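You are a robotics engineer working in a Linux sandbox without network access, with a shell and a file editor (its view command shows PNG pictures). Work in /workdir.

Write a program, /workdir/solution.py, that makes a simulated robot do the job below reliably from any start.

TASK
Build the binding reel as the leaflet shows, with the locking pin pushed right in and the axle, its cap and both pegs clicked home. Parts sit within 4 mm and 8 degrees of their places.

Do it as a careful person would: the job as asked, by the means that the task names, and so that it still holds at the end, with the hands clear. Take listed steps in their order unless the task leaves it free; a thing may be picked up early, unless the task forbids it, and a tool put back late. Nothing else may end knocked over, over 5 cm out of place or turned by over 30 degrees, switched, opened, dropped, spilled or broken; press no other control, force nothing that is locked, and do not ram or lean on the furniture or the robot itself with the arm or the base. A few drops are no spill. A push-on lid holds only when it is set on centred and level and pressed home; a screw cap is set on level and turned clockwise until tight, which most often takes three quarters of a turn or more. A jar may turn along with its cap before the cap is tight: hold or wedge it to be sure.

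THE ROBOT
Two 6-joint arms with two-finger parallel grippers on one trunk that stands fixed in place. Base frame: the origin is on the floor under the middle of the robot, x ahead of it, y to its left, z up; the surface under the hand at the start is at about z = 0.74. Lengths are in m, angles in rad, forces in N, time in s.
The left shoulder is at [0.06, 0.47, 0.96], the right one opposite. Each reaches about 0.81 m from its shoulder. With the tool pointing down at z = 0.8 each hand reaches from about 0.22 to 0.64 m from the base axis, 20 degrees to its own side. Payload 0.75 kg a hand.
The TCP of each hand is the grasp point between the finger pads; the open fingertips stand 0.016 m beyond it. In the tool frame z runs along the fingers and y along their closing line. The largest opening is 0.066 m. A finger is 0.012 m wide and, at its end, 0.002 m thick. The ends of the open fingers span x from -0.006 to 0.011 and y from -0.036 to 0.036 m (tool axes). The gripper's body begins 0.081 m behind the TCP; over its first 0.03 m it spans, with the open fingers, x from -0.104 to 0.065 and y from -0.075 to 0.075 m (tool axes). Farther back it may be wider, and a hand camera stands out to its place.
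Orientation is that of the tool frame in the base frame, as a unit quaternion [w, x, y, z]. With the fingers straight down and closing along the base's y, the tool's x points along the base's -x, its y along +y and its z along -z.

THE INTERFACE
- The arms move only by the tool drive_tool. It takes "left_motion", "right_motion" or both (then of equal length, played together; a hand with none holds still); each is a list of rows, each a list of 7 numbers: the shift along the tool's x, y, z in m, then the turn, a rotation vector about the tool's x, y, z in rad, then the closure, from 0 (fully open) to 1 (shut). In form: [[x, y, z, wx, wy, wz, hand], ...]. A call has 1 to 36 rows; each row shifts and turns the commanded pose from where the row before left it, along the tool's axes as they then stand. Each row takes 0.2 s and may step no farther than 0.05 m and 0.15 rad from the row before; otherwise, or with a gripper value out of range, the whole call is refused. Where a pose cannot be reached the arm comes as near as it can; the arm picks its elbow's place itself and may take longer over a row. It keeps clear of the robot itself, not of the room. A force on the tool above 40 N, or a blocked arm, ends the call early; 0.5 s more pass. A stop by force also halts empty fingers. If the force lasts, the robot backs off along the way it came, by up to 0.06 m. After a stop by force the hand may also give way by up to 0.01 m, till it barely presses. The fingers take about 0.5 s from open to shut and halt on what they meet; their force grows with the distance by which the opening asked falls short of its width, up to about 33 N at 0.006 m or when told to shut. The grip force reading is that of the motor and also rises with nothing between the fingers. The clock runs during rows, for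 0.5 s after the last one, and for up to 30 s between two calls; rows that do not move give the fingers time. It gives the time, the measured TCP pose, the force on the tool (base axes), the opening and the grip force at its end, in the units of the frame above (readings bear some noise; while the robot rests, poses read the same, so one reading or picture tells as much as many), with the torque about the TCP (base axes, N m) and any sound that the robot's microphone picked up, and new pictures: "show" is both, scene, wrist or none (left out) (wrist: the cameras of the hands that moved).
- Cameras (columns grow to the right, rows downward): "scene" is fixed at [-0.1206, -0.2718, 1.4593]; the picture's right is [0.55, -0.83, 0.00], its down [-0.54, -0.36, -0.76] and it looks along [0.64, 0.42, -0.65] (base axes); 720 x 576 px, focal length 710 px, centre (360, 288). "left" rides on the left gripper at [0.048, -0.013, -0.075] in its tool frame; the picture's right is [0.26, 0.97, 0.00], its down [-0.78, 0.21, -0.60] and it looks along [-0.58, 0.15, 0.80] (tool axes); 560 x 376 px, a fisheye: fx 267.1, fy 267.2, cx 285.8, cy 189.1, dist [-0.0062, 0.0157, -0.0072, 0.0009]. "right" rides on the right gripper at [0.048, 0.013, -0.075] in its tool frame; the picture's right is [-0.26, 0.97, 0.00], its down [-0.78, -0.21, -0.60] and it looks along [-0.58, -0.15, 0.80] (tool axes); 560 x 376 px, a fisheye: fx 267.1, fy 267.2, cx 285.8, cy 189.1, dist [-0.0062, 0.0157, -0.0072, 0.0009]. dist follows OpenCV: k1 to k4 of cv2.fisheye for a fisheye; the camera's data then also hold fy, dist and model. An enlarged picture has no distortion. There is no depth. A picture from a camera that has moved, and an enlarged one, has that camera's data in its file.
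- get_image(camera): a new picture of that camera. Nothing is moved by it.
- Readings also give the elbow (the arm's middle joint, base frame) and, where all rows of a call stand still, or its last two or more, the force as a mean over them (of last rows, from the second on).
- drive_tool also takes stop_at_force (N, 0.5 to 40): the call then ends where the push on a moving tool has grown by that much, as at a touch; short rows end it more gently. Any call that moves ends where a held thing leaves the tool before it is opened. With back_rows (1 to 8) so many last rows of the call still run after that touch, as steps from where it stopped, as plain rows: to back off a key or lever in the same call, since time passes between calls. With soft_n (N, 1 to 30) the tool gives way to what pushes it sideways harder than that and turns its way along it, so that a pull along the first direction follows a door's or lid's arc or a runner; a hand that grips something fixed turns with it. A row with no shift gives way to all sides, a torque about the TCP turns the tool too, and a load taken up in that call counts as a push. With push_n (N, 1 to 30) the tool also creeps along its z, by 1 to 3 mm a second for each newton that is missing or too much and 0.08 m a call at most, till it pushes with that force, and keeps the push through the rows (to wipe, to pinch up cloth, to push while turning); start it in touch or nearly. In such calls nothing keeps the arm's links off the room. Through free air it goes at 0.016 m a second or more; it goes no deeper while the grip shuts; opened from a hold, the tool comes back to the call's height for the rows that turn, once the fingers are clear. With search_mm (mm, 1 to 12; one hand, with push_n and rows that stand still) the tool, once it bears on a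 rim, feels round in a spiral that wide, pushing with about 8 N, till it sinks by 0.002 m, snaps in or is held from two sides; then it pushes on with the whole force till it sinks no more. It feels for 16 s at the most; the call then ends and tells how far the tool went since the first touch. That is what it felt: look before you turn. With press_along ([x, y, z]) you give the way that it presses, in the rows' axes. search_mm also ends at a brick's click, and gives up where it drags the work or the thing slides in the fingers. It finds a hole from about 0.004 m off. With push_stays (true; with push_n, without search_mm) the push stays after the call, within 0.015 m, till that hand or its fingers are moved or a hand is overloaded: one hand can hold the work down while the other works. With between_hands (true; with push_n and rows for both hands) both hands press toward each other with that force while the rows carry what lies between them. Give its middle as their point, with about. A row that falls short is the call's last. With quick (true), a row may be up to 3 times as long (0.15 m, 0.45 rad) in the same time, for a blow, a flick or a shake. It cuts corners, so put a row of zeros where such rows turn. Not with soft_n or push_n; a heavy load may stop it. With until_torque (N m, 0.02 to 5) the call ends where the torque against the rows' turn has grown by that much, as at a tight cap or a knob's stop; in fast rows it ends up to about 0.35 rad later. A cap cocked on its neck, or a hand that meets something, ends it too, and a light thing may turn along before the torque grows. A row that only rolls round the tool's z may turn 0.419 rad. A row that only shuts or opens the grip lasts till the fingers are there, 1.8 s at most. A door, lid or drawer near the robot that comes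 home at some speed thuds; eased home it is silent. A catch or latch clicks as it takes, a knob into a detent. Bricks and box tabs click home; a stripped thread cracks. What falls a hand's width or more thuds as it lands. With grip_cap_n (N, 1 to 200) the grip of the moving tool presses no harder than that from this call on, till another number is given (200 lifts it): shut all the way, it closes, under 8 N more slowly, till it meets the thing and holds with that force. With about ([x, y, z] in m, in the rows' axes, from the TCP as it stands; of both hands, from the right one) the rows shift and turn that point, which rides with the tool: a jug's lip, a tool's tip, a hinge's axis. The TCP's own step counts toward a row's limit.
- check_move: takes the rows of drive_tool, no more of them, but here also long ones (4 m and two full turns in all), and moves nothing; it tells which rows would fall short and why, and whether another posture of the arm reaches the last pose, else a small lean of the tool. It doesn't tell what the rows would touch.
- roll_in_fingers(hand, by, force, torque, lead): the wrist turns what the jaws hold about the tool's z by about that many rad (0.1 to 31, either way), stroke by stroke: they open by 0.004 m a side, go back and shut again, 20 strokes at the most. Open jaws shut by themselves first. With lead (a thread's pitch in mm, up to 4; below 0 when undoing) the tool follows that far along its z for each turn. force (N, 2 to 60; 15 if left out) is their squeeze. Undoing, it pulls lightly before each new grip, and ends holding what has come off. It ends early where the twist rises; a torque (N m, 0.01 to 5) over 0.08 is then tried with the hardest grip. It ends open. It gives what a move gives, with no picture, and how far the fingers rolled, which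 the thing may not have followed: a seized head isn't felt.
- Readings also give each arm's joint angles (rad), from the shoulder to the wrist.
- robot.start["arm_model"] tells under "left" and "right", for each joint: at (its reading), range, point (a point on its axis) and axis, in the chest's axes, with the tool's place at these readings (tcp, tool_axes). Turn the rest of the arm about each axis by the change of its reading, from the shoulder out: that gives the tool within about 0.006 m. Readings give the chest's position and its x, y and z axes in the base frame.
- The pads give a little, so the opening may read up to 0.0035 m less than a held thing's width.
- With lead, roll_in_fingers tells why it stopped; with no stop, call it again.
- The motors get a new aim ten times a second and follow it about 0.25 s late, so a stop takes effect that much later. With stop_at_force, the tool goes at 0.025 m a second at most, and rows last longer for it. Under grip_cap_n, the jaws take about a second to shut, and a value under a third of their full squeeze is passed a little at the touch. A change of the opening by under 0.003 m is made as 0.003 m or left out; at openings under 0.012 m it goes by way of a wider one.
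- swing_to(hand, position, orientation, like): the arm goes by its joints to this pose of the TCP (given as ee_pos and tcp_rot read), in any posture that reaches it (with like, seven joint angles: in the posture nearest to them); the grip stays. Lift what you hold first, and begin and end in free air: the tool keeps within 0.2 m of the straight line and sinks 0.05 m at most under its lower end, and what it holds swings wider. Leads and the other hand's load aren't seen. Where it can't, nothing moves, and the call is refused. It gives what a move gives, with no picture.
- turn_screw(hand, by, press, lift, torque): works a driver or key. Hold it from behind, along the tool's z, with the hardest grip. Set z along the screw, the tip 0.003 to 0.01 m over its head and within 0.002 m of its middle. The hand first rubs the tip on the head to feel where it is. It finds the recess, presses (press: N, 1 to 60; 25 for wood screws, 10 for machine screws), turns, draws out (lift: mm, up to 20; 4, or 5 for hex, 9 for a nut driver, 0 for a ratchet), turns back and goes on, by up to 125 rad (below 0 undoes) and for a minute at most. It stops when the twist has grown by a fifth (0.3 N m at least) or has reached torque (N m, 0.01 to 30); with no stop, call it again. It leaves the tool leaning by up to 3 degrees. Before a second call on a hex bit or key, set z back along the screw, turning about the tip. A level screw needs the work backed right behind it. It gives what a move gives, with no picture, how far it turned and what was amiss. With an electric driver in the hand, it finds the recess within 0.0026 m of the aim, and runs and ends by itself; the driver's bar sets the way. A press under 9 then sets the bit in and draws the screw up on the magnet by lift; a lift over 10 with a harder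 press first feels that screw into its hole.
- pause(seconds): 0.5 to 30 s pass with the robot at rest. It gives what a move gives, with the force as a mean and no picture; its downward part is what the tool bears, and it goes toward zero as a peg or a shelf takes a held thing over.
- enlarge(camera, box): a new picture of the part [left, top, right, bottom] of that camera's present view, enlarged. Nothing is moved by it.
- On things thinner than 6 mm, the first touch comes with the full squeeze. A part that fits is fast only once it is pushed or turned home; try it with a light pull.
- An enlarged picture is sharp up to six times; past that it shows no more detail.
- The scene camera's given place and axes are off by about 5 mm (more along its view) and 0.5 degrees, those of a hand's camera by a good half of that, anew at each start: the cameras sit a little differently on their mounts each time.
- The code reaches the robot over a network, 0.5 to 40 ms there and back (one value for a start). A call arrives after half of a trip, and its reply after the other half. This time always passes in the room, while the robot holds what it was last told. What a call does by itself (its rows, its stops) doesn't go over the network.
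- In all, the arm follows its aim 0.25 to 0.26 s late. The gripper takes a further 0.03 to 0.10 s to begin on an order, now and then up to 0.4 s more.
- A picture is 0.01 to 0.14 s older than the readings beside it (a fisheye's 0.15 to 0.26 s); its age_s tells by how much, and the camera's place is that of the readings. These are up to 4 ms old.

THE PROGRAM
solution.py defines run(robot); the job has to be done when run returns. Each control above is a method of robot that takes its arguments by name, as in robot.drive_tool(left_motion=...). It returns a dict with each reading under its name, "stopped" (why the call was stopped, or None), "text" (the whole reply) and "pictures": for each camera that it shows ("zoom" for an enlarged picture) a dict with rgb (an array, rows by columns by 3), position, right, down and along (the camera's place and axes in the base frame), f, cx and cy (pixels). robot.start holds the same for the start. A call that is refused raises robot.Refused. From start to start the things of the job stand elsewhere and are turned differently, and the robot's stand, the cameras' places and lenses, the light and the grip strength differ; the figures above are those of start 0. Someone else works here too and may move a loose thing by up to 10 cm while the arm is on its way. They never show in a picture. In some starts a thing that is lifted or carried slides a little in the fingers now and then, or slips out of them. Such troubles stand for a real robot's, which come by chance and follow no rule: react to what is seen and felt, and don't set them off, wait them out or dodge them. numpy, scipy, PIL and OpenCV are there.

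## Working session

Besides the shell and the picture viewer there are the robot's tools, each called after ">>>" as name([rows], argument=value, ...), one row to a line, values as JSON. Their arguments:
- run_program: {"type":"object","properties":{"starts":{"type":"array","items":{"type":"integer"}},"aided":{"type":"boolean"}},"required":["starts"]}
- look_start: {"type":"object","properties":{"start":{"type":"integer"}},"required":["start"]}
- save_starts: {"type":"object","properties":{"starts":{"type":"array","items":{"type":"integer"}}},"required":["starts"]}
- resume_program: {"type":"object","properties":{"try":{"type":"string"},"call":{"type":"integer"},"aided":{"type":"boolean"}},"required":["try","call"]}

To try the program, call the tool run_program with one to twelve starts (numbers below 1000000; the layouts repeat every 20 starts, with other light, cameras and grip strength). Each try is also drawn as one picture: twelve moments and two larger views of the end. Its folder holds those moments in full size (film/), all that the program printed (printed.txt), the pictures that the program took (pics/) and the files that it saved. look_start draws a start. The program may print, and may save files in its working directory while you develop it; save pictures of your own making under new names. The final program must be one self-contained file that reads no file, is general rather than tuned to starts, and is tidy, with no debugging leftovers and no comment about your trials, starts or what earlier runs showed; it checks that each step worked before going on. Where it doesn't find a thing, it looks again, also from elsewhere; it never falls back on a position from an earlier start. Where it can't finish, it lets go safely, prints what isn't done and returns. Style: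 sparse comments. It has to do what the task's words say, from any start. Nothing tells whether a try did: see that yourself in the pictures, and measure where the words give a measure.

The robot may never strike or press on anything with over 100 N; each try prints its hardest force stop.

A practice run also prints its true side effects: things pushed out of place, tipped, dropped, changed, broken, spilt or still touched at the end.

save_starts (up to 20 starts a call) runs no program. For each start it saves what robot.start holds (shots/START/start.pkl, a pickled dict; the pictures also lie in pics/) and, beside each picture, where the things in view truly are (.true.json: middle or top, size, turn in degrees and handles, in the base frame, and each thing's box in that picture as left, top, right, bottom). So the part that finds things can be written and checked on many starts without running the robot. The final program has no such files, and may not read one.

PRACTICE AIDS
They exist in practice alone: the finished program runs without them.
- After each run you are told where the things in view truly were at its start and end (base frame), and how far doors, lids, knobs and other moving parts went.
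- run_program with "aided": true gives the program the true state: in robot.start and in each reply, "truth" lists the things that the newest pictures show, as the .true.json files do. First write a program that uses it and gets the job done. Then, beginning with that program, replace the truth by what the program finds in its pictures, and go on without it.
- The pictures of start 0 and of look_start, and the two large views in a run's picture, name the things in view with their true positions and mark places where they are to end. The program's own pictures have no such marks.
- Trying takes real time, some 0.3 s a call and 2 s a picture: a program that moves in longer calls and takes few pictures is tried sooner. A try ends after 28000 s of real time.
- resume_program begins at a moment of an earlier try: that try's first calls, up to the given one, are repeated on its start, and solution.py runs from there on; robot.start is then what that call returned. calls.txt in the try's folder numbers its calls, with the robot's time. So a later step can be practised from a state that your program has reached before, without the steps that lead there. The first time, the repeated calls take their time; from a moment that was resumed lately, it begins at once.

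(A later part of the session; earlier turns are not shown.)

```bash
cd /workdir; cat src/plan.py
```

```text
ROBOT = "left", "right", "left arm", "right arm"
STAND = [Shape().block((0, 0.176), span(y, 0.15), (0.7, 0.856), BLACK) for y in (-0.6, -0.3, 0, 0.3, 0.6)] \
    + [Shape().rod((0.8, 0.98), 0.1, BLACK, centre=shoulder(hand)[:2]) for hand in SIDE]


def leaflet_foot(world):
    """The leaflet stands behind the trays; nothing is to go beyond this x."""
    return np.mean([world.pose(name)[0, 3] for name in OWNER]) + 0.18


class Room:
    """How freely one hand, with what it holds, can be placed among the other things."""

    def __init__(self, world, hand, gap=None, skip=(), load=None):
        self.world, self.hand = world, hand
        bodies = world.bodies()
        held = [name for name in bodies if world.parent.get(name) == hand]
        gap = world.gap[hand] if gap is None else gap
        self.points = np.vstack([hand_shape(2 * round(gap * 500)).skin] + ([] if load is None else [load])
                                + [at(world.local[name], SHAPES[name].skin) for name in held if name not in skip])
        self.things = [(shape, inv(T), at(T, shape.middle)) for name, (shape, T) in bodies.items()
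                       if name not in (hand, hand + " arm", *held, *skip)]
        self.things += [(shape, np.eye(4), shape.middle) for shape in STAND]
        self.leaflet = leaflet_foot(world)
        self.loads = [at(world.local[name], SHAPES[name].middle) for name in held]

    def clearance(self, q, far=0.03, behind=np.inf):
        T, joints, _ = chain(self.hand, q + self.world.offsets[self.hand])
        points = at(T @ self.world.local[self.hand], self.points[self.points[:, 2] < behind])
        forearm = np.linspace(joints[2], joints[3], 8)
        before = np.maximum(self.leaflet + 0.5 * (points[:, 2] - TABLE) - points[:, 0], points[:, 2] - 1.02)
        least = min(far, points[:, 2].min() - TABLE, np.maximum(before, np.abs(points[:, 1] - 0.2) - 0.3).min())
        for shape, back, middle in self.things:
            near = points[((points - middle) ** 2).sum(1) < (shape.radius + least) ** 2]
            if len(near) and least > -0.002:
                least = min(least, shape.clearance(at(back, near), least).min())
            if np.linalg.norm(forearm - middle, axis=1).min() < shape.radius + 0.08:
                least = min(least, shape.clearance(at(back, forearm), 0.08).min() - 0.045)
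        return least

    def ease(self, T):
        """From 0 at the arm's limits to 1 well within them; None out of reach."""
        q = self.world.joints_for(self.hand, T, 0.004)
        if q is None:
            return None, -1.0
        true = q + self.world.offsets[self.hand]
        stretch = UPPER + FORE - np.linalg.norm(chain(self.hand, true)[1][3] - shoulder(self.hand))
        return q, min(stretch / 0.06, (true - LOW).min() / 0.5, (HIGH - true).min() / 0.5, 1.0)

    def rate(self, poses, wanted=0.012):
        """How good a run of poses is: above 0 if all are within reach and touch nothing."""
        joints, ease = zip(*map(self.ease, poses))
        if min(ease) < 0:
            return -1.0
        free = min(self.clearance(q, wanted) for q in joints) / wanted
        return np.sqrt(min(ease) * free) if free > 0 else free / 10

    def low_ways(self, start, goal, t):
        """Joint paths that keep the load low and near the straight line, so that it can't fall far."""
        rng = np.random.default_rng(0)
        for load, size in itertools.product(self.loads, np.linspace(0, 0.12, 80)):
            turning, shifting = (np.clip((t - 0.5) * (1 + late) + 0.5, 0, 1) for late in rng.uniform(0, 0.4, 2))
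            poses = [self.world.tool(self.hand, q) for q in [start, *(start + turning * (goal - start))]]
            spots, (leave, arrive) = np.array([at(T, load) for T in poses]), size * rng.uniform((-1, -1, 0), (0.3, 1, 1), (2, 3))
            shifts = (spots[0] + shifting * (spots[-1] - spots[0]) - spots[1:]
                      + np.abs(np.sin(np.pi * t)) ** 0.7 * (leave + t * (arrive - leave)))
            path = [self.world.joints_for(self.hand, pose(shift) @ T) for shift, T in zip(shifts, poses[1:])]
            if all(q is not None for q in path) and np.abs(np.diff([start, *path], axis=0)).max() < 0.35:
                yield np.array(path)

    def arcs(self, start, goal, t):
        """Joint paths that swing ever wider."""
        up, rng = -np.eye(6)[1], np.random.default_rng(0)
        arcs = [(lift * up, lift * up, late) for lift, late in ((0, 0), (0.15, 0), (0.3, 0), (0.3, 0.2), (0.5, 0.2))]
        arcs += [(*(rng.uniform(0, 0.7, (2, 1)) * up + rng.normal(size=(2, 6)) * wide), rng.uniform(0, 0.6))
                 for wide in np.linspace(0.05, 0.5, 150)]
        for leave, arrive, late in arcs:
            yield (start + np.clip((t - 0.5) * (1 + late) + 0.5, 0, 1) * (goal - start)
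                   + np.abs(np.sin(np.pi * t)) ** 0.8 * (leave + t * (arrive - leave)))

    def passable(self, path, first, last):
        """Whether a joint path keeps clear of things, the more so the farther it is from ends with these clearances."""
        true = path[1:-1] + self.world.offsets[self.hand]
        if (true < LOW).any() or (true > HIGH).any():
            return False
        steps = np.diff([np.r_[fk(self.hand, q)[:3, 3], 0.08 * q] for q in path], axis=0)
        gone = np.r_[0, np.cumsum(np.linalg.norm(steps, axis=1))]
        return all(self.clearance(np.array([np.interp(s, gone, joint) for joint in path.T]))
                   >= min(0.7 * first + 0.15 * s, 0.7 * last + 0.15 * (gone[-1] - s), 0.025)
                   for s in np.random.default_rng(0).permutation(np.arange(0.01, gone[-1], 0.02)))

    def route(self, goal):
        """Joint angles that lead to the goal, round what stands in the way; None if there is no way."""
        start, t = self.world.q[self.hand], np.linspace(0, 1, 21)[1:, None]
        first, last = self.clearance(start), self.clearance(goal)
        paths = itertools.chain(self.low_ways(start, goal, t), self.arcs(start, goal, t)) if last > -0.002 else ()
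        return next((list(path) for path in paths if self.passable(np.vstack([start, path]), first, last)), None)


# The hand's pose on a part, the width held, how much wider the fingers open, and the point that it may turn about.
Grasp = namedtuple("Grasp", "pose width slack pivot", defaults=[0.018, np.zeros(3)])
SNUG = 0.01


def grasps(point, straight, toward, closing, tilts, depth, width, slack=0.018):
    """Grasps that pinch `point` that deep behind the fingertips, at each tilt and either way round."""
    return [Grasp(aim(point, np.cos(t) * straight + np.sin(t) * toward, k * closing) @ pose(Z * depth - TIP), width, slack)
            for t in np.radians(tilts) for k in (1, -1)]


def across(height, tilts, depth, width, side=X, closing=Y):
    """Spare grasps from one side at a height of the part, leaning toward its foot or, below 0, toward its head."""
    return grasps((0, 0, height), side, -Z, closing, tilts, depth, width, 0.012)


def by_bore(radius, half):
    """Grasps for a wheel that lies flat, with the corner of one fingertip in its bore and the other on its rim."""
    return [Grasp(pose((-0.0055, 0, face * (half - 0.0038)), rot(-0.05 * face * Y))
                  @ aim((0.0035 - radius / 2, 0, 0), -face * Z, k * X) @ pose(R=rot(Y * 0.62)) @ pose(0.0042 * X - TIP),
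                  radius - 0.006, SNUG) for face in (1, -1) for k in (1, -1)]


BY_HANDLE = [grasp._replace(pivot=HANDLE) for grasp in grasps(HANDLE + 0.019 * Z, -Z, -X, Y, (20, 45), 0.006, 0.013)]
ANY_SPIN = np.radians(np.arange(-180, 180, 10))
# In the part's frame: how it is best taken, how else if it lies awkwardly, and how it may be turned about its z.
Hold = namedtuple("Hold", "grasps spare spins")
PEG_HOLD = Hold(grasps((0, 0, 0.033), -Z, X, Y, (25, 40), 0.006, 0.014),
                across(0.035, (38, 0), 0.003, 0.014) + across(0.018, (0, -30, -60), 0.003, 0.014), ANY_SPIN)
HOLDS = {
    "post": Hold(grasps((0, 0, 0.07), -Z, Y, X, (15, 25, 35), 0.01, 0.024),
                 [grasp for side, closing, width in ((Y, X, 0.024), (X, Y, 0.04)) for k in (1, -1)
                  for grasp in across(0.085, (65, 40, 0), 0.005, width, k * side, closing)
                  + across(0.035, (0, -35), 0.005, width, k * side, closing)], [0]),
    "pin": Hold(grasps((0, 0, 0.042), X, -Z, Y, (28, 35), 0.004, 0.008),
                across(0.045, (15,), 0.003, 0.008) + across(0.076, (0, 30), 0.004, 0.018)
                + across(0.022, (0, -30), 0.0025, 0.008), ANY_SPIN),
    "axle": Hold(grasps((0, 0, 0.064), X, -Z, Y, (0, 15, 30), 0.008, 0.01),
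                 across(0.06, (0, 20), 0.0035, 0.01) + across(0.09, (0, 30), 0.003, 0.01)
                 + across(0.032, (0, -30), 0.0035, 0.01), ANY_SPIN),
    "spacer": Hold(grasps((0, 0, 0), X, -Z, Y, (0, 20, 40), 0.003, 0.026),
                   across(0.002, (0, 55, 90), 0.003, 0.026) + across(-0.002, (-40,), 0.003, 0.026), ANY_SPIN),
    "plain disc": Hold(grasps((-0.033, 0, 0), X, Y, Z, (0,), 0, 0.008), by_bore(0.055, 0.004), ANY_SPIN),
    "roll": Hold(grasps((-0.025, 0, 0), X, Y, Z, (0,), 0, 0.032), by_bore(0.0377, 0.016), ANY_SPIN),
    "crank disc": Hold(grasps((-0.041, 0, 0), X, Y, Z, (0,), 0, 0.008), BY_HANDLE + by_bore(0.055, 0.004), ANY_SPIN),
    "cap": Hold(grasps((0, 0, 0.01), X, -Z, Y, (0, 20, 40), 0.003, 0.027),
                across(0.012, (0, 55, 90), 0.003, 0.027) + across(0.006, (-30, -60, -90), 0.003, 0.027), ANY_SPIN),
    "first peg": PEG_HOLD,
    "second peg": PEG_HOLD,
    "bar": Hold(grasps((-0.028, 0, 0.007), -Z, X, Y, (25, 33, 40), 0.003, 0.022),
                grasps((-0.028, 0, 0.007), -Z, X, Y, (0,), 0.003, 0.022, 0.012)
                + grasps((-0.024, 0.003, 0.006), -Y, X, Z, (0, 35), 0.004, 0.012, 0.012)
                + grasps((-0.024, -0.003, 0.006), Y, X, Z, (0, 35), 0.004, 0.012, 0.012), [0, np.pi]),
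}
OWNER = {"red tray": "left", "green tray": "right"}
# How far short of their seats the fingers must let go of parts, and how far from the axle wheels are pushed.
SHORT = {"pin": 0.035, "roll": 0.02}
BRACED = "axle", "cap"
WHEELS = {"spacer": 0.011, "plain disc": 0.014, "roll": 0.019, "crank disc": 0.014}


def best(options):
    """The (score, choice) pair with the highest score."""
    return max(options, key=lambda pair: pair[0])


def standoff(name, grasp):
    """How far back from a grasp the fingertips are well clear of the part."""
    return max(TIP[2] - at(inv(grasp), SHAPES[name].corners)[:, 2].min() + 0.025, 0.045)


def leaves_room(hand, name, T):
    """From 0 to 1, how well the hand at pose T keeps to its own side, where the other one has to hold the base down."""
    return max(1 - 1.3 * (SIDE[hand] * T[1, 2] + 0.4) ** 2, 0.15) if name in BRACED else 1


def plan_place(world, hand, name, grasp):
    """The best turn of a part about its axis for putting it in with this grasp: (score, place on the base)."""
    part, room = PARTS[name], Room(world, hand, grasp.width + 0.008, skip=(name, *ROBOT))
    if name in WHEELS and name != "spacer" and abs(grasp.pose[2, 1]) < 0.5 and grasp.width > 0.02:
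        return 0, None
    host, options = world.pose(part.host), []
    for place in [part.place @ spun(spin) for spin in HOLDS[name].spins]:
        poses = [host @ place_on_host(name, place) @ along(d) @ grasp.pose for d in (SHORT.get(name, 0), part.stroke + 0.02)]
        options.append((room.rate(poses, 0.02) * leaves_room(hand, name, poses[0]), place))
    return best(options)


def compatible(held, taken):
    """Whether one hand can take a part with one grasp while the other holds it with another."""
    for out, back, loose, wide in ((0, 0, 0, 0), (0, 0, 0, 12), (0, 0, 7, 0), (0.012, 0, 7, 0), (0, 0.012, 0, 12),
                                   (0.03, 0, 7, 0), (0, 0.03, 0, 12)):
        giver, taker = hand_shape(round(held.width * 1000) + loose), hand_shape(round(taken.width * 1000) + wide)
        T = along(out) @ inv(held.pose) @ taken.pose @ along(-back)
        if giver.clearance(at(T, taker.skin), 0.004).min() < 0.003 or taker.clearance(at(inv(T), giver.skin), 0.004).min() < 0.003:
            return False
    return taken.slack > SNUG


def turned(name, grasp, step=1):
    """The grasps that are as good as this one by the part's symmetry."""
    spins = HOLDS[name].spins
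    poses = [pose(grasp.pivot) @ spun(spin) @ pose(-grasp.pivot) @ grasp.pose for spin in spins[::step if len(spins) > 2 else 1]]
    if name == "crank disc":
        poses = [T for T in poses if (T[0, 2] < 0.1 if grasp.pivot.any() else at(T, TIP)[0] < 0.015)]
    return [grasp._replace(pose=T) for T in poses]


@lru_cache(None)
def passes_to(name, i, j):
    every = HOLDS[name].grasps + HOLDS[name].spare
    return any(compatible(every[i], taken) for taken in turned(name, every[j], 3))


class Choices:
    """The ways to take a part, from where it lies or out of the other hand."""

    def __init__(self, world, name, tried=()):
        self.world, self.name, self.tried, self.rated = world, name, tried, {}
        self.grasps = HOLDS[name].grasps + HOLDS[name].spare

    def worth(self, hand, i, passes=2):
        """How well the part goes in from this grasp, if need be after so many passes from hand to hand."""
        if (hand, i, passes) not in self.rated:
            if not passes:
                worth = plan_place(self.world, hand, self.name, self.grasps[i])[0]
            elif (worth := self.worth(hand, i, 0)) < 0.05:
                onward = sorted(((self.worth(OTHER[hand], j, passes - 1), j) for j in range(len(self.grasps))), reverse=True)
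                worth = max(worth, next((0.05 * then for then, j in onward if then > 0 and passes_to(self.name, i, j)), 0))
            self.rated[hand, i, passes] = worth
        return self.rated[hand, i, passes]

    def access(self, hand, grasps, T):
        """The best of these grasps, all equally wide, for taking the part at pose T: (score, grasp)."""
        width, slack, options = grasps[0].width, grasps[0].slack, [(-1, None)]
        shut, wide = (Room(self.world, hand, gap, skip=(self.name, *ROBOT)) for gap in (width, width + slack))
        for grasp in grasps:
            G = raised(T @ grasp.pose, 0.0015)
            if G[2, 2] < -0.35 and shut.rate([G], 0.004) > -0.03:
                score = min(wide.rate([G, G @ along(-0.04)], 0.008), shut.rate([G, raised(G, 0.05)], 0.004))
                again = sum(np.linalg.norm(apart(G, other)[3:]) < 0.6 for other in self.tried)
                options.append((score * (2 - G[2, 2]) / 3 * 0.7 ** again, grasp))
        return best(options)

    def pick(self, T):
        """The hand and grasp that suit both taking the part at pose T and putting it in: (score, (hand, grasp))."""
        options = [(0, None)]
        for i, grasp in enumerate(self.grasps):
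            if i == len(HOLDS[self.name].grasps) and best(options)[0] > 0.1:
                break
            for hand in SIDE:
                score, taken = self.access(hand, turned(self.name, grasp), T)
                score *= (1.3 if hand == OWNER[PARTS[self.name].tray] else 1) * (0.2 if grasp.slack == SNUG else 1)
                if score > best(options)[0]:
                    options.append((score * self.worth(hand, i), (hand, taken)))
        return best(options)

    def hand_over(self):
        """Where the hand that has the part offers it, and the other hand's grasp: (score, (pose, grasp))."""
        world, giver, options = self.world, self.world.parent[self.name], [(0, None)]
        taker, held = OTHER[giver], Grasp(inv(world.local[self.name]), world.gap[giver])
        rooms = {hand: Room(world, hand, skip=(self.name, *ROBOT)) for hand in SIDE}
        offers = [(rooms[giver].rate([T], 0.03), T) for point in ((0.37, 0, 0.92), (0.37, 0.05, 1.0))
                  for _, T in leanings(point, (0.3, -SIDE[giver], -0.6), (0, 0.45, 0.9))]
        for i in sorted(range(len(self.grasps)), key=lambda i: -self.worth(taker, i)):
            for grasp in turned(self.name, self.grasps[i], 3):
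                if 0.6 * self.worth(taker, i) > best(options)[0] and compatible(held, grasp):
                    reaches = [(score, T, T @ inv(held.pose) @ grasp.pose) for score, T in offers if score > 0.4]
                    options += [(self.worth(taker, i) * score * rooms[taker].rate([N, N @ along(-0.06)], 0.03), (T, grasp))
                                for score, T, N in reaches if (N[1, 2] - T[1, 2]) * SIDE[giver] > 0.7]
        return best(options)


def leanings(point, way, leans):
    """Tool poses with the fingertips' foremost edge on a point, leaning from that way by these angles, to all sides."""
    poses = [(lean, aim(point, way, (0.6, 0.8, 0.01)) @ spun(turn) @ pose(R=rot(X * lean)) @ spun(roll))
             for lean in leans for turn in np.linspace(0, 2 * np.pi, 12 if lean else 1, endpoint=False)
             for roll in np.arange(8) * np.pi / 4]
    return [(lean, T @ pose(-TIP - 0.0045 * X * np.clip(4 * T[:3, 0] @ unit(way), -1, 1))) for lean, T in poses]


def in_view(world, hand, T, target):
    """From 0 to 1, how near the middle of the hand's picture the target lies."""
    return np.clip(unit(at(inv(T @ world.local[hand + " camera"]), target))[2] / 0.8, 0, 1)


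def plan_push(world, name, seat):
    """The hand, and its pose in the part's frame, for pushing a part to its seat: (score, (hand, pose))."""
    top, options = (SHAPES[name].solids[0].points if name in WHEELS else SHAPES[name].corners)[:, 2].max(), []
    points = [(0, 0, top)] if name not in WHEELS else spatial(WHEELS[name] * 1j ** np.arange(1, 4), top)
    for hand in SIDE:
        room = Room(world, hand, 0, skip=(name, *ROBOT))
        for point in points:
            for lean, G in leanings(point, -Z, (0, 0.3, 0.55, 0.8)):
                score = room.rate([seat @ along(d) @ G for d in (0, 0.03 + SHORT.get(name, 0))])
                options.append((score * np.cos(lean) ** 2 * (1 - 0.5 * abs(G[2, 1])) * leaves_room(hand, name, seat @ G), (hand, G)))
    return best(options)


def plan_hold_down(world, hand, target):
    """A pose of shut fingertips on the deck that keeps clear of the work at the target, and the way to just before it."""
    room, B, options = Room(world, hand, 0, skip=["base"]), world.pose("base"), []
    for x, y in itertools.product((0.11, 0.07, 0.03, -0.01, -0.045), (0.068, 0.035, -0.035, -0.068)):
        for lean, T in leanings(at(B, (x, y, DECK)), -Z, (0, 0.3, 0.55, 0.75, 0.95)):
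            if T[:3, 2] @ B[:3, 1] * y < 0.002:
                score = max(room.ease(T)[1], 0) ** 0.3 * np.cos(lean) * (1 + 2 * x) * (3 + in_view(world, hand, T, target))
                options.append((score, T))
    chosen = 0, None, None
    for score, T in sorted(options, key=lambda pair: -pair[0]):
        if score <= 1.1 * chosen[0]:
            break
        free, before = room.clearance(world.joints_for(hand, T), 0.035, -0.015), world.joints_for(hand, T @ along(-0.035))
        score *= min(free, -1 if before is None else room.clearance(before, 0.035)) / 0.035
        if (score > max(1.1 * chosen[0], 0.3)
                and SHAPES["base"].clearance(at(inv(B) @ raised(T, 0.012), room.points)).min() > 0.008
                and (path := Room(world, hand, 0).route(before))):
            chosen = score, T, path
    return chosen[1:]


def plan_put_down(world, hand, name):
    """The hand's pose that lays what it holds back in its cradle, or else on a free spot: (score, pose)."""
    part, bodies, grasp = PARTS[name], world.bodies(), inv(world.local[name])
    bare, laden = Room(world, hand, skip=[name]), Room(world, hand)
    spots = [np.array([x, y, 0.002]) for x in np.arange(0.32, 0.58, 0.05) for y in np.arange(-0.2, 0.65, 0.06)]
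    options = [(laden, 1, pose(spot + Z * support_height(bodies, spot)) @ T) for spot in spots for T in resting_poses(name)[::8]]
    if part.cradle is not None:
        options += [(bare, 5, raised(world.pose(part.tray) @ part.cradle @ spun(spin), 0.002)) for spin in HOLDS[name].spins]
    return best((worth * room.rate([T @ grasp, raised(T @ grasp, 0.05)], 0.002), T @ grasp) for room, worth, T in options)


def plan_view(world, hand, target, distance, shapes, want=None, keep=0.025):
    """The way to where a hand's camera best sees these things near the target point, or None.

    `want` rates the line of sight.
    """
    room, bodies, mount, options = Room(world, hand), world.bodies(), world.local[hand + " camera"], []
    gaze = rot(Y * 0.2)
    for rise in np.radians([12, 25, 40, 55, 70, 88]):
        for turn in np.linspace(0, 2 * np.pi, int(20 * np.cos(rise)) + 1, endpoint=False):
            sight = rot(Z * turn) @ rot(Y * rise) @ X
            for far in (distance, 1.3 * distance, 1.7 * distance):
                poses = [aim(target - far * sight, sight, np.cross(Z, sight)) @ spun(roll) @ pose(R=gaze)
                         @ pose(-mount[:3, 3]) for roll in np.arange(-3, 3) * np.pi / 3]
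                score, q = best((ease - 0.05 * np.abs(q - world.q[hand]).sum(), q) if ease > 0 else (-9, q)
                                for q, ease in map(room.ease, poses))
                if score > -9:
                    options.append(((want(sight) if want else 1) * distance / far * np.clip(score + 0.8, 0.1, 1), q))
    chosen = 0, None
    for score, q in sorted(options, key=lambda pair: -pair[0]):
        if score <= chosen[0]:
            break
        if room.clearance(q, keep + 0.001) > keep:
            eye = (world.tool(hand, q) @ mount)[:3, 3]
            shown = min(share_in_sight(bodies, name, eye, target, (hand, hand + " arm")) for name in shapes) if shapes else 1
            if score * shown > chosen[0] and (path := room.route(q)):
                chosen = score * shown, path
    return chosen[1]


def share_in_sight(bodies, name, eye, target, skip):
    """How much of a thing's edges near the target the other things leave in sight."""
    shape, T = bodies[name]
    points = at(T, shape.edges(at(inv(T), eye), 0.004)[0])
    points = points[np.argsort(np.linalg.norm(points - target, axis=1))[:120]]
    depth, free = np.linalg.norm(points - eye, axis=1), np.ones(len(points), bool)
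    for other, (shape, T) in bodies.items():
        if other != name and other not in skip:
            free &= shape.first_hit(at(inv(T), eye), unit(points - eye) @ T[:3, :3])[0] > depth - 0.002
    return free.mean()
```

```bash
cd /workdir; cat src/parts.py; cat src/eyes.py; cat exp/dev.py
```

```text
TABLE, TRAY, DECK = 0.74, 0.748, 0.022
SOCKET = np.array([-0.08, 0.022, DECK])
PEG_HOLES = np.array([[-0.05, -0.062, DECK], [0.002, -0.062, DECK]])
PIN_HEIGHT, AXLE_HEIGHT = 0.015, 0.1
HANDLE = np.array([0.027, 0, 0])
TIP = np.array([0.0037, 0.0, 0.0164])


def span(middle, half):
    return middle - half, middle + half


def base_shape():
    x, y, _ = SOCKET
    s = Shape().box(span(0, 0.13), span(0, 0.085), (0.002, DECK), WALNUT, foot=0.4)
    s.box(span(x, 0.0237), span(y, 0.0317), (DECK, 0.0517), WALNUT, foot=0.3, sides=0.6)
    s.frame(span(x, 0.0124), span(y, 0.0205), 0.0517, hole=True)
    for k in (1, -1):
        s.bore((x, y + k * 0.0317, DECK + PIN_HEIGHT), Y, 0.005, 0.4)
    for hole in PEG_HOLES:
        s.bore(hole, Z, 0.0042)
    return s


def post_shape():
    s = Shape().box(span(0, 0.0119), span(0, 0.0199), (0, 0.12), WOOD)
    s.bore((0, 0.0199, PIN_HEIGHT), Y, 0.0048).bore((0, -0.0199, PIN_HEIGHT), Y, 0.0048)
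    return s.bore((0.0122, 0, AXLE_HEIGHT), X, 0.013).bore((0.0122, 0, AXLE_HEIGHT), X, 0.0054, 0.6)


def wheel(radius, half, colour, bevel, mouth):
    s = Shape().rod(span(0, half), radius, colour, (bevel, bevel))
    return s.bore(Z * half, Z, mouth).bore(-Z * half, Z, mouth)


def peg_shape():
    s = Shape().rod((0.012, 0.042), 0.007, WOOD).rod((0, 0.012), 0.004, WOOD, (0.0015, 0), (1, 0))
    return s.rod((0.042, 0.056), 0.004, WOOD, (0, 0.0015), (0, 1))


def bar_shape():
    s = Shape().box(span(0, 0.0379), span(0, 0.0108), (0, 0.0119), WALNUT, foot=0.5)
    return s.bore((0.026, 0, 0.0119), Z, 0.0046).bore((-0.026, 0, 0.0119), Z, 0.0046)


def tray_shape(colour, cradles):
    s = Shape(0.0008).block(span(0, 0.145), span(0, 0.12), (0, 0.008), colour)
    for k in (1, -1):
        s.block(span(k * 0.1475, 0.0025), span(0, 0.125), (0, 0.009), WOOD)
        s.block(span(0, 0.15), span(k * 0.1225, 0.0025), (0, 0.009), WOOD)
    for x, y, dx, dy, top in np.array(cradles) / 1000:
        s.block(span(x, dx), span(y, dy), (0.008, top), WOOD)
    s.frame(span(0, 0.15), span(0, 0.125), 0.009, 0.5).frame(span(0, 0.15), span(0, 0.125), 0, 0.3)
    return s.frame(span(0, 0.145), span(0, 0.12), 0.009)


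def with_handle(shape):
    return shape.rod((0.004, 0.03), 0.0065, WOOD, (0, 0.0015), (0.5, 1), HANDLE[:2])


SHAPES = {
    # The cradles' blocks: middle, half size and top, in mm.
    "red tray": tray_shape(PINK, [
        (85, 70, 29, 21, 28), (100, -20, 10, 10, 24), (100, -80, 10, 10, 24), (-96, 75, 7, 12, 13),
        (-33, 68.5, 4, 2.5, 17), (-33, 81.5, 4, 2.5, 17), (-54.5, -4, 4, 4, 26), (-35.5, -4, 4, 4, 26),
        (-54.5, -70, 4, 4, 26), (-35.5, -70, 4, 4, 26)]),
    "green tray": tray_shape(GREEN, [
        (-70, 52, 16, 7, 13), (-70, 52, 6, 14, 13.5), (-70, -29, 16, 8, 13.5), (-70, -30, 6, 16, 13.5),
        (75, 81, 20, 10, 30), (75, 81, 30, 4, 14), (75, 14, 15, 22, 23), (75, 14, 26, 15, 14),
        (75, -54, 20, 10, 30), (75, -54, 30, 4, 14)]),
    "base": base_shape(),
    "post": post_shape(),
    "pin": Shape().rod((0, 0.066), 0.004, BRASS, (0.0015, 0), (1, 0)).rod((0.066, 0.086), 0.009, RED, (0, 0.002)),
    "axle": Shape().rod((0, 0.104), 0.005, ANY, (0.0015, 0.0015)).rod((0.016, 0.0205), 0.008, ANY),
    "spacer": wheel(0.013, 0.008, BLACK, 0.0008, 0.007),
    "plain disc": wheel(0.055, 0.004, TEAL, 0.0015, 0.007),
    "roll": wheel(0.0377, 0.016, RED, 0, 0.013),
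    "crank disc": with_handle(wheel(0.055, 0.004, YELLOW, 0.0015, 0.007)),
    "cap": Shape(0.00025).rod((0, 0.018), 0.0137, RED, (0.0007, 0.0007)).bore((0, 0, 0), Z, 0.0067)
                         .rod((0.018, 0.0198), 0.0073, RED, ends=(0, 0.5)),
    "first peg": peg_shape(),
    "second peg": peg_shape(),
    "bar": bar_shape(),
}
KNUCKLE = ((-21, -30), (20, -30), (25, -35), (27.5, -42), (26.5, -49), (21, -56), (18, -81), (-21, -81), (-27, -44))


@lru_cache(256)
def hand_shape(gap_mm):
    s = Shape()
    for k in (1, -1):
        def spot(x, y, z):
            return TIP[0] + x / 1000, k * (gap_mm / 2 + y + 0.1 * (16.4 - z)) / 1000, z / 1000
        s.hull([spot(x, y, 16.4) for x in (-4.8, 4.8) for y in (0.2, 1.2)]
               + [spot(x, y, -30) for x, y in ((-21, 0.2), (19.7, 0.2), (-15, 17.6), (14, 17.6))], BLACK)
        s.hull([spot(x * narrow, y, z) for x, z in KNUCKLE for y, narrow in ((0.2, 1), (19, 0.72))], BLACK)
        s.path([spot(-21.6, 0, -30), spot(-5, 0, 16.4), spot(5, 0, 16.4), spot(20, 0, -30)])
        s.path([spot(4.4, 0, -30), spot(-1.35, 0, -1.25), spot(-11.6, 0, -30)], hole=True)
    s.block(span(0, 0.033), span(0, 0.076), (-0.11, -0.081), BLACK)
    s.block((0.033, 0.065), span(0, 0.036), (-0.105, -0.07), BLACK)
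    s.block((-0.121, -0.033), span(0, 0.028), (-0.152, -0.085), BLACK)
    return s.block(span(0, 0.033), span(0, 0.033), (-0.225, -0.11), BLACK)


def arm_shape(hand, q):
    root, _, elbow, wrist = chain(hand, q)[1][:4]
    return Shape().beam(root, elbow, 0.045).beam(elbow, wrist, 0.035)


def lying(x, y, z, heading):
    """A round part with its z level at that heading and its x pointing down."""
    return flat(x, y, z, np.radians(heading)) @ pose(R=rot(Y * np.pi / 2))


def on_axle(height):
    return lying(SOCKET[0] + 0.012 + height, SOCKET[1], DECK + AXLE_HEIGHT, 0)


# Each part goes in along its -z: where it waits, its place on the base, and how far from that it first engages.
Part = namedtuple("Part", "tray cradle host place stroke")
PARTS = {
    "post": Part("red tray", flat(0.085, 0.07, 0.008, -np.pi / 2), "base", pose(SOCKET), 0.03),
    "pin": Part("red tray", lying(-0.019, 0.075, 0.017, 180), "base",
                lying(SOCKET[0], SOCKET[1] + 0.034, DECK + PIN_HEIGHT, -90), 0.066),
    "axle": Part("red tray", lying(-0.045, 0.024, 0.025, -90), "post", on_axle(-0.016), 0.016),
    "spacer": Part("green tray", lying(-0.07, 0.052, 0.021, -90), "axle", on_axle(0.0143), 0.0817),
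    "plain disc": Part("green tray", lying(0.075, 0.081, 0.063, -90), "axle", on_axle(0.0263), 0.0657),
    "roll": Part("green tray", lying(0.075, 0.014, 0.046, -90), "axle", on_axle(0.0463), 0.0577),
    "crank disc": Part("green tray", lying(0.075, -0.054, 0.063, -90), "axle", on_axle(0.0663), 0.0257),
    "cap": Part("green tray", lying(-0.07, -0.02, 0.022, -90), "axle", on_axle(0.0715), 0.0165),
    "first peg": Part("red tray", pose((0.1, -0.02, 0.008)), "base", pose(PEG_HOLES[0] - 0.012 * Z), 0.012),
    "second peg": Part("red tray", pose((0.1, -0.08, 0.008)), "base", pose(PEG_HOLES[1] - 0.012 * Z), 0.012),
    "bar": Part("red tray", None, "base", pose(PEG_HOLES.mean(0) + 0.03 * Z), 0.014),
}


def place_on_host(name, place):
    host = PARTS[name].host
    return place if host == "base" else inv(PARTS[host].place) @ place


def white_of(rgb):
    """The camera's colour cast, from the pixels that are nearly grey."""
    rgb = np.asarray(rgb, float)[::3, ::3, :3].reshape(-1, 3)
    value = rgb.max(1)
    white = np.median(rgb[(value - rgb.min(1) < 0.2 * value) & (value > 90) & (value < 245)], 0)
    return white / white.mean()


class Eyes:
    """Takes pictures and tells the world's filter where the things in them are."""

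    def __init__(self, robot, world):
        self.robot, self.world, self.lens, self.white = robot, world, {}, {}
        for camera, data in robot.start["pictures"].items():
            self.white[camera] = white_of(data["rgb"])
            pic = self.lens[camera] = Picture(data, self.white[camera])
            if camera in SIDE:
                mount = inv(read_pose(robot.start, camera)) @ pic.pose
                world.put(camera + " camera", camera, mount, doubt((3, 3, 5), 0.35))
            else:
                world.put("scene camera", None, pic.pose, doubt((4, 4, 7), 0.4))

    def shoot(self, camera, spots=()):
        """The whole view, and an enlarged picture of each ball (centre, radius) that is in it."""
        self.world.read(self.robot.pause(seconds=0.5))
        lens, view = self.lens[camera], inv(self.world.pose(camera + " camera"))
        shots = [self.robot.get_image(camera=camera)["pictures"][camera]]
        for centre, radius in spots:
            c = at(view, centre)
            px, half = lens.project(c), max(radius / np.linalg.norm(c) * lens.f[0], 45)
            if c[2] > 0 and lens.shows(px, 10) and half < 190:
                px = np.clip(px, half, np.maximum(lens.size - half, half))
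                box = np.clip(np.r_[px - half, px + half], 0, np.tile(lens.size, 2))
                shots.append(self.robot.enlarge(camera=camera, box=[int(b) for b in box])["pictures"]["zoom"])
        return [Picture(data, self.white[camera]) for data in shots]

    def match(self, camera, pics, name, looser=0):
        view = inv(self.world.pose(camera + " camera"))
        bodies = {other: (shape, view @ T) for other, (shape, T) in self.world.bodies().items()}
        M, cov = self.world.between(camera + " camera", name)
        shape = bodies.pop(name)[0]
        return fit(pics, shape, M, 2 * cov + doubt(0.5, 0.2) + looser, list(bodies.values()))

    def measure(self, camera, pics, name, firm=0.0):
        """Refine where a thing is; tells whether it was seen. A poor match is tried again with more leeway."""
        seen, leeway = self.match(camera, pics, name), 0
        if seen is None or seen.support < 40 * seen.share:
            return False
        for wider in (3, 8):
            if seen.share < 0.72 - 0.02 * wider:
                play = wider ** 2 * (self.world.play(name) if name in SHAPES else doubt(1.5, 0.2))
                other = self.match(camera, pics, name, play)
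                if other and other.share > max(seen.share + 0.13, 0.6) and other.support > 1.15 * seen.support:
                    seen, leeway = other, play
        if name in PARTS and self.world.parent[name] not in (*SIDE, PARTS[name].host):
            firm = 0.25
        good = seen.share > (0.58 if name == "base" else 0.42) and seen.support > 25 and seen.firm > firm - 0.01
        if good:
            self.world.loosen(name if name in SHAPES else name + " camera", leeway)
            self.world.observe(camera + " camera", name, seen)
        return good

    def look(self, camera, names, spots=(), firm=0.0):
        pics = self.shoot(camera, spots)
        return {name for name in names if self.measure(camera, pics, name, firm)}

    def sightings(self, camera, name, middle, reach, spots=()):
        """Fits, the likeliest first, for a thing that lies loose within that reach of a point."""
        world, pics, options = self.world, self.shoot(camera, spots), []
        view, shape = inv(world.pose(camera + " camera")), SHAPES[name]
        others = {other: (shape, view @ T) for other, (shape, T) in world.bodies().items()}
        load = {member: inv(others[name][1]) @ others.pop(member)[1] for member in world.family(name)[::-1]}
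        for score, T in likely_poses(world, camera, pics[0], name, middle, reach):
            around = [*others.values(), *[(SHAPES[member], view @ T @ load[member]) for member in load if member != name]]
            leeway = doubt((8, 8, 10), 3) if name in SUPPORTS else carried(doubt(4, 7), pose(shape.middle))
            seen = fit(pics, shape, view @ T, leeway, around)
            if seen and seen.share > 0.5 and name == "crank disc":
                seen = fit(pics, shape, turned_to_handle(pics[-1], view, seen.pose, around), leeway, around)
            if seen and seen.share > 0.5 and seen.support > 20 and score > 0.5:
                merit = seen.share / 2 if name in SUPPORTS else (seen.firm + 0.05) * coloured(pics[-1], shape, seen.pose, around)
                options.append((score * seen.share ** 2 * merit, seen))
        return [seen for rating, seen in sorted(options, key=lambda pair: -pair[0]) if rating > 0.05]

    def suppose(self, name, T):
        """Take it that a loose thing is near that pose."""
        if name in SUPPORTS:
            self.world.put(name, None, level(T), doubt((30, 30, 0.3), (0.1, 0.1, 10)))
        else:
            self.world.put(name, None, T, carried(doubt((30, 30, 4), 10), pose(SHAPES[name].middle, T[:3, :3].T)))

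    def confirm(self, camera, name, middle, radius):
        """Find a loose thing from close by; tells whether it is there beyond doubt."""
        reach = np.full(2, 0.025 + 0.3 * radius)
        for seen in self.sightings(camera, name, middle[:2], reach, [(middle, radius + 0.015)])[:1]:
            if seen.share > 0.6 if name in SUPPORTS else seen.firm > (0.55 if name == "bar" else 0.3):
                T = self.world.pose(camera + " camera") @ seen.pose
                self.suppose(name, T)
                self.world.observe(camera + " camera", name, seen)
                return True
        return False

    def calibrate(self, hand):
        """Find how the hand's camera sits from the outlines of its open fingers."""
        return self.look(hand, [hand], [(at(self.world.pose(hand), (0.004, 0, 0)), 0.055)])


import pickle, time, os
np.set_printoptions(suppress=True, precision=2, linewidth=200)
say, TRACE = print, open("trace.txt", "w", buffering=1)
def print(*a, **k): say(*a, **k, file=TRACE)
T0 = time.time()
MM = np.array([1e3] * 3 + [57.3] * 3)
TRUE = {"reel base": "base", "reel post": "post", "locking pin": "pin", "binding roll": "roll", "guide bar": "bar",
        "reel axle": "axle", "axle cap": "cap", "guide peg": "peg", "green parts tray": "green tray", "red parts tray": "red tray"}


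class Spy:
    """Development wrapper: counts calls and keeps replies."""
    def __init__(self, robot, n=0):
        self.r, self.n, self.start, self.Refused, self.truth, self.log = robot, n, robot.start, robot.Refused, {}, []
        self.note(robot.start)

    def note(self, reply):
        for t in reply.get("truth") or []:
            self.truth[TRUE.get(t["name"], t["name"])] = dict(t, n=self.n)
        if "t" in reply:
            self.last = reply

    def __getattr__(self, name):
        if name.startswith("__"): raise AttributeError(name)
        def call(**kw):
            self.n += 1
            if time.time() - T0 > 4700 or self.last["t"] > 3500: raise TimeoutError("dev limit")
            reply = getattr(self.r, name)(**kw)
            self.note(reply)
            self.log.append((self.n, name, kw, {k: v for k, v in reply.items() if k != "pictures"}))
            odd = [l for l in reply["text"].split("\n") if not l.startswith(("t:", "left_e", "right_e", "left_mean", "right_mean", "left_tcp", "right_tcp", "left_con", "right_con", "left_mom", "right_mom", "left_fin", "right_fin", "left_grip_f", "right_grip_f", "left_joint", "right_joint", "chest", "left joints", "right joints", "stops so far"))] if "t" in reply else []
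            if odd: print("   #%d" % self.n, name, odd, reply["stopped"] or "")
            return reply
        return call

    def __getstate__(self):
        return {}


def true_flat(spy, name):
    t = spy.truth[name]
    yaw = np.radians(t["yaw"])
    if "tray" in name: yaw = wrap(2 * (yaw + np.pi / 2)) / 2
    return flat(t["centre"][0], t["centre"][1], TABLE, yaw)


def overlay(pic, items, others=()):
    im = np.ascontiguousarray(np.clip(pic.rgb, 0, 255).astype(np.uint8)[..., ::-1])
    for k, (shape, M) in enumerate(items):
        e = visible_edges(pic, shape, M, [o for j, o in enumerate(items) if j != k] + list(others), 4.0)
        if len(e["p"]):
            o, s = edge_peaks(pic, e, 3, 1)
            for p, oo, ss in zip(e["px"], o[:, 0], s[:, 0]):
                x, y = np.round(p).astype(int)
                im[y:y + 2, x:x + 2] = (0, 255, 0) if abs(oo) < 1.5 and ss > .15 else (255, 0, 255)
    return im


_match, _look, _shoot, _find, _mount, _slide, _survey, _init = Eyes.match, Eyes.look, Eyes.shoot, Eyes.sightings, Job.mount, Job.slide_base, Job.survey, Job.__init__
def match(self, camera, pics, name, *a, **k):
    M = self.world.between(camera + " camera", name)[0]
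    f = _match(self, camera, pics, name, *a, **k)
    d = step_of(M, f.pose) * MM if f else 0
    self.notes.append(f"{name} {f.share:.2f}/{f.firm:.2f}/{f.support:.0f} {np.linalg.norm(d[:3]):.1f}mm {np.linalg.norm(d[3:]):.1f}d" if f else name + " -")
    return f
def small(w): return dict(w.__dict__, P=w.P.astype(np.float32))
def shoot(self, camera, *a, **k):
    self.notes = []
    pics = _shoot(self, camera, *a, **k)
    os.makedirs("looks", exist_ok=True)
    jpg = lambda p: cv2.imencode(".jpg", np.clip(p.rgb, 0, 255).round().astype(np.uint8)[..., ::-1], [cv2.IMWRITE_JPEG_QUALITY, 97, cv2.IMWRITE_JPEG_SAMPLING_FACTOR, cv2.IMWRITE_JPEG_SAMPLING_FACTOR_444])[1]
    pickle.dump((camera, self.world.__dict__, [dict(p.__dict__, rgb=jpg(p), tone=None) for p in pics]), open("looks/%04d.pkl" % self.robot.n, "wb"))
    return pics
def look(self, camera, *a, **k):
    seen = _look(self, camera, *a, **k)
    print(f" #{self.robot.n} {camera[0]}:", "; ".join(self.notes))
    pickle.dump(small(self.world), open("looks/%04d.after" % self.robot.n, "wb"))
    return seen
def find(self, camera, name, *a, **k):
    seen = _find(self, camera, name, *a, **k)
    t = self.robot.truth.get("peg" if "peg" in name else name); V = self.world.pose(camera + " camera")
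    print(f" #{self.robot.n} find {camera[0]} {name} {bool(seen)}", *[f"{f.share:.2f}/{f.firm:.2f}/{f.support:.0f} {(at(V @ f.pose, SHAPES[name].middle) * 1000).round()}" for f in seen[:3]], "true", t and t["centre"], t and t.get("tilt"))
    return seen
_confirm = Eyes.confirm
def confirm(self, *a):
    ok = _confirm(self, *a)
    pickle.dump(small(self.world), open("looks/%04d.after" % self.robot.n, "wb"))
    return ok
Eyes.confirm = confirm
def stamp(job, tag):
    print(f"== {tag} call {job.robot.n} t {job.robot.last['t']} real {time.time() - T0:.0f} cpu {time.process_time():.0f}")
def mount(self, name):
    try: _mount(self, name)
    finally: truly(self, name); stamp(self, name)
def slide(self):
    _slide(self); stamp(self, "slid")
def survey(self):
    _survey(self); stamp(self, "survey")
def init(self, robot):
    _init(self, Spy(robot)); JOBS.append(self)
JOBS = []
Eyes.match, Eyes.look, Eyes.shoot, Eyes.sightings, Job.mount, Job.slide_base, Job.survey, Job.__init__ = match, look, shoot, find, mount, slide, survey, init


def truly(job, name):
    spy = job.robot
    if "base" not in spy.truth: return
    B = true_flat(spy, "base")
    t = spy.truth.get("peg" if "peg" in name else name)
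    if t: print("  TRUE", name, "age", spy.n - t["n"], (at(inv(B), t["centre"]) - at(PARTS[name].place, SHAPES[name].middle)) * 1000, "tilt", t["tilt"], "base", spy.truth["base"]["centre"], spy.truth["base"]["yaw"])


_run = run
def run(robot):
    import traceback
    try:
        _run(robot)
        say(*[l[:150] for l in open("trace.txt") if l.startswith(("Giving", "Trying"))][-4:], "END")
    except BaseException:
        print(traceback.format_exc()); say("FAILED", traceback.format_exc().split("\n")[-2])
    pickle.dump(JOBS[0].robot.log, open("log.pkl", "wb"))
    stamp(JOBS[0], "end")
```

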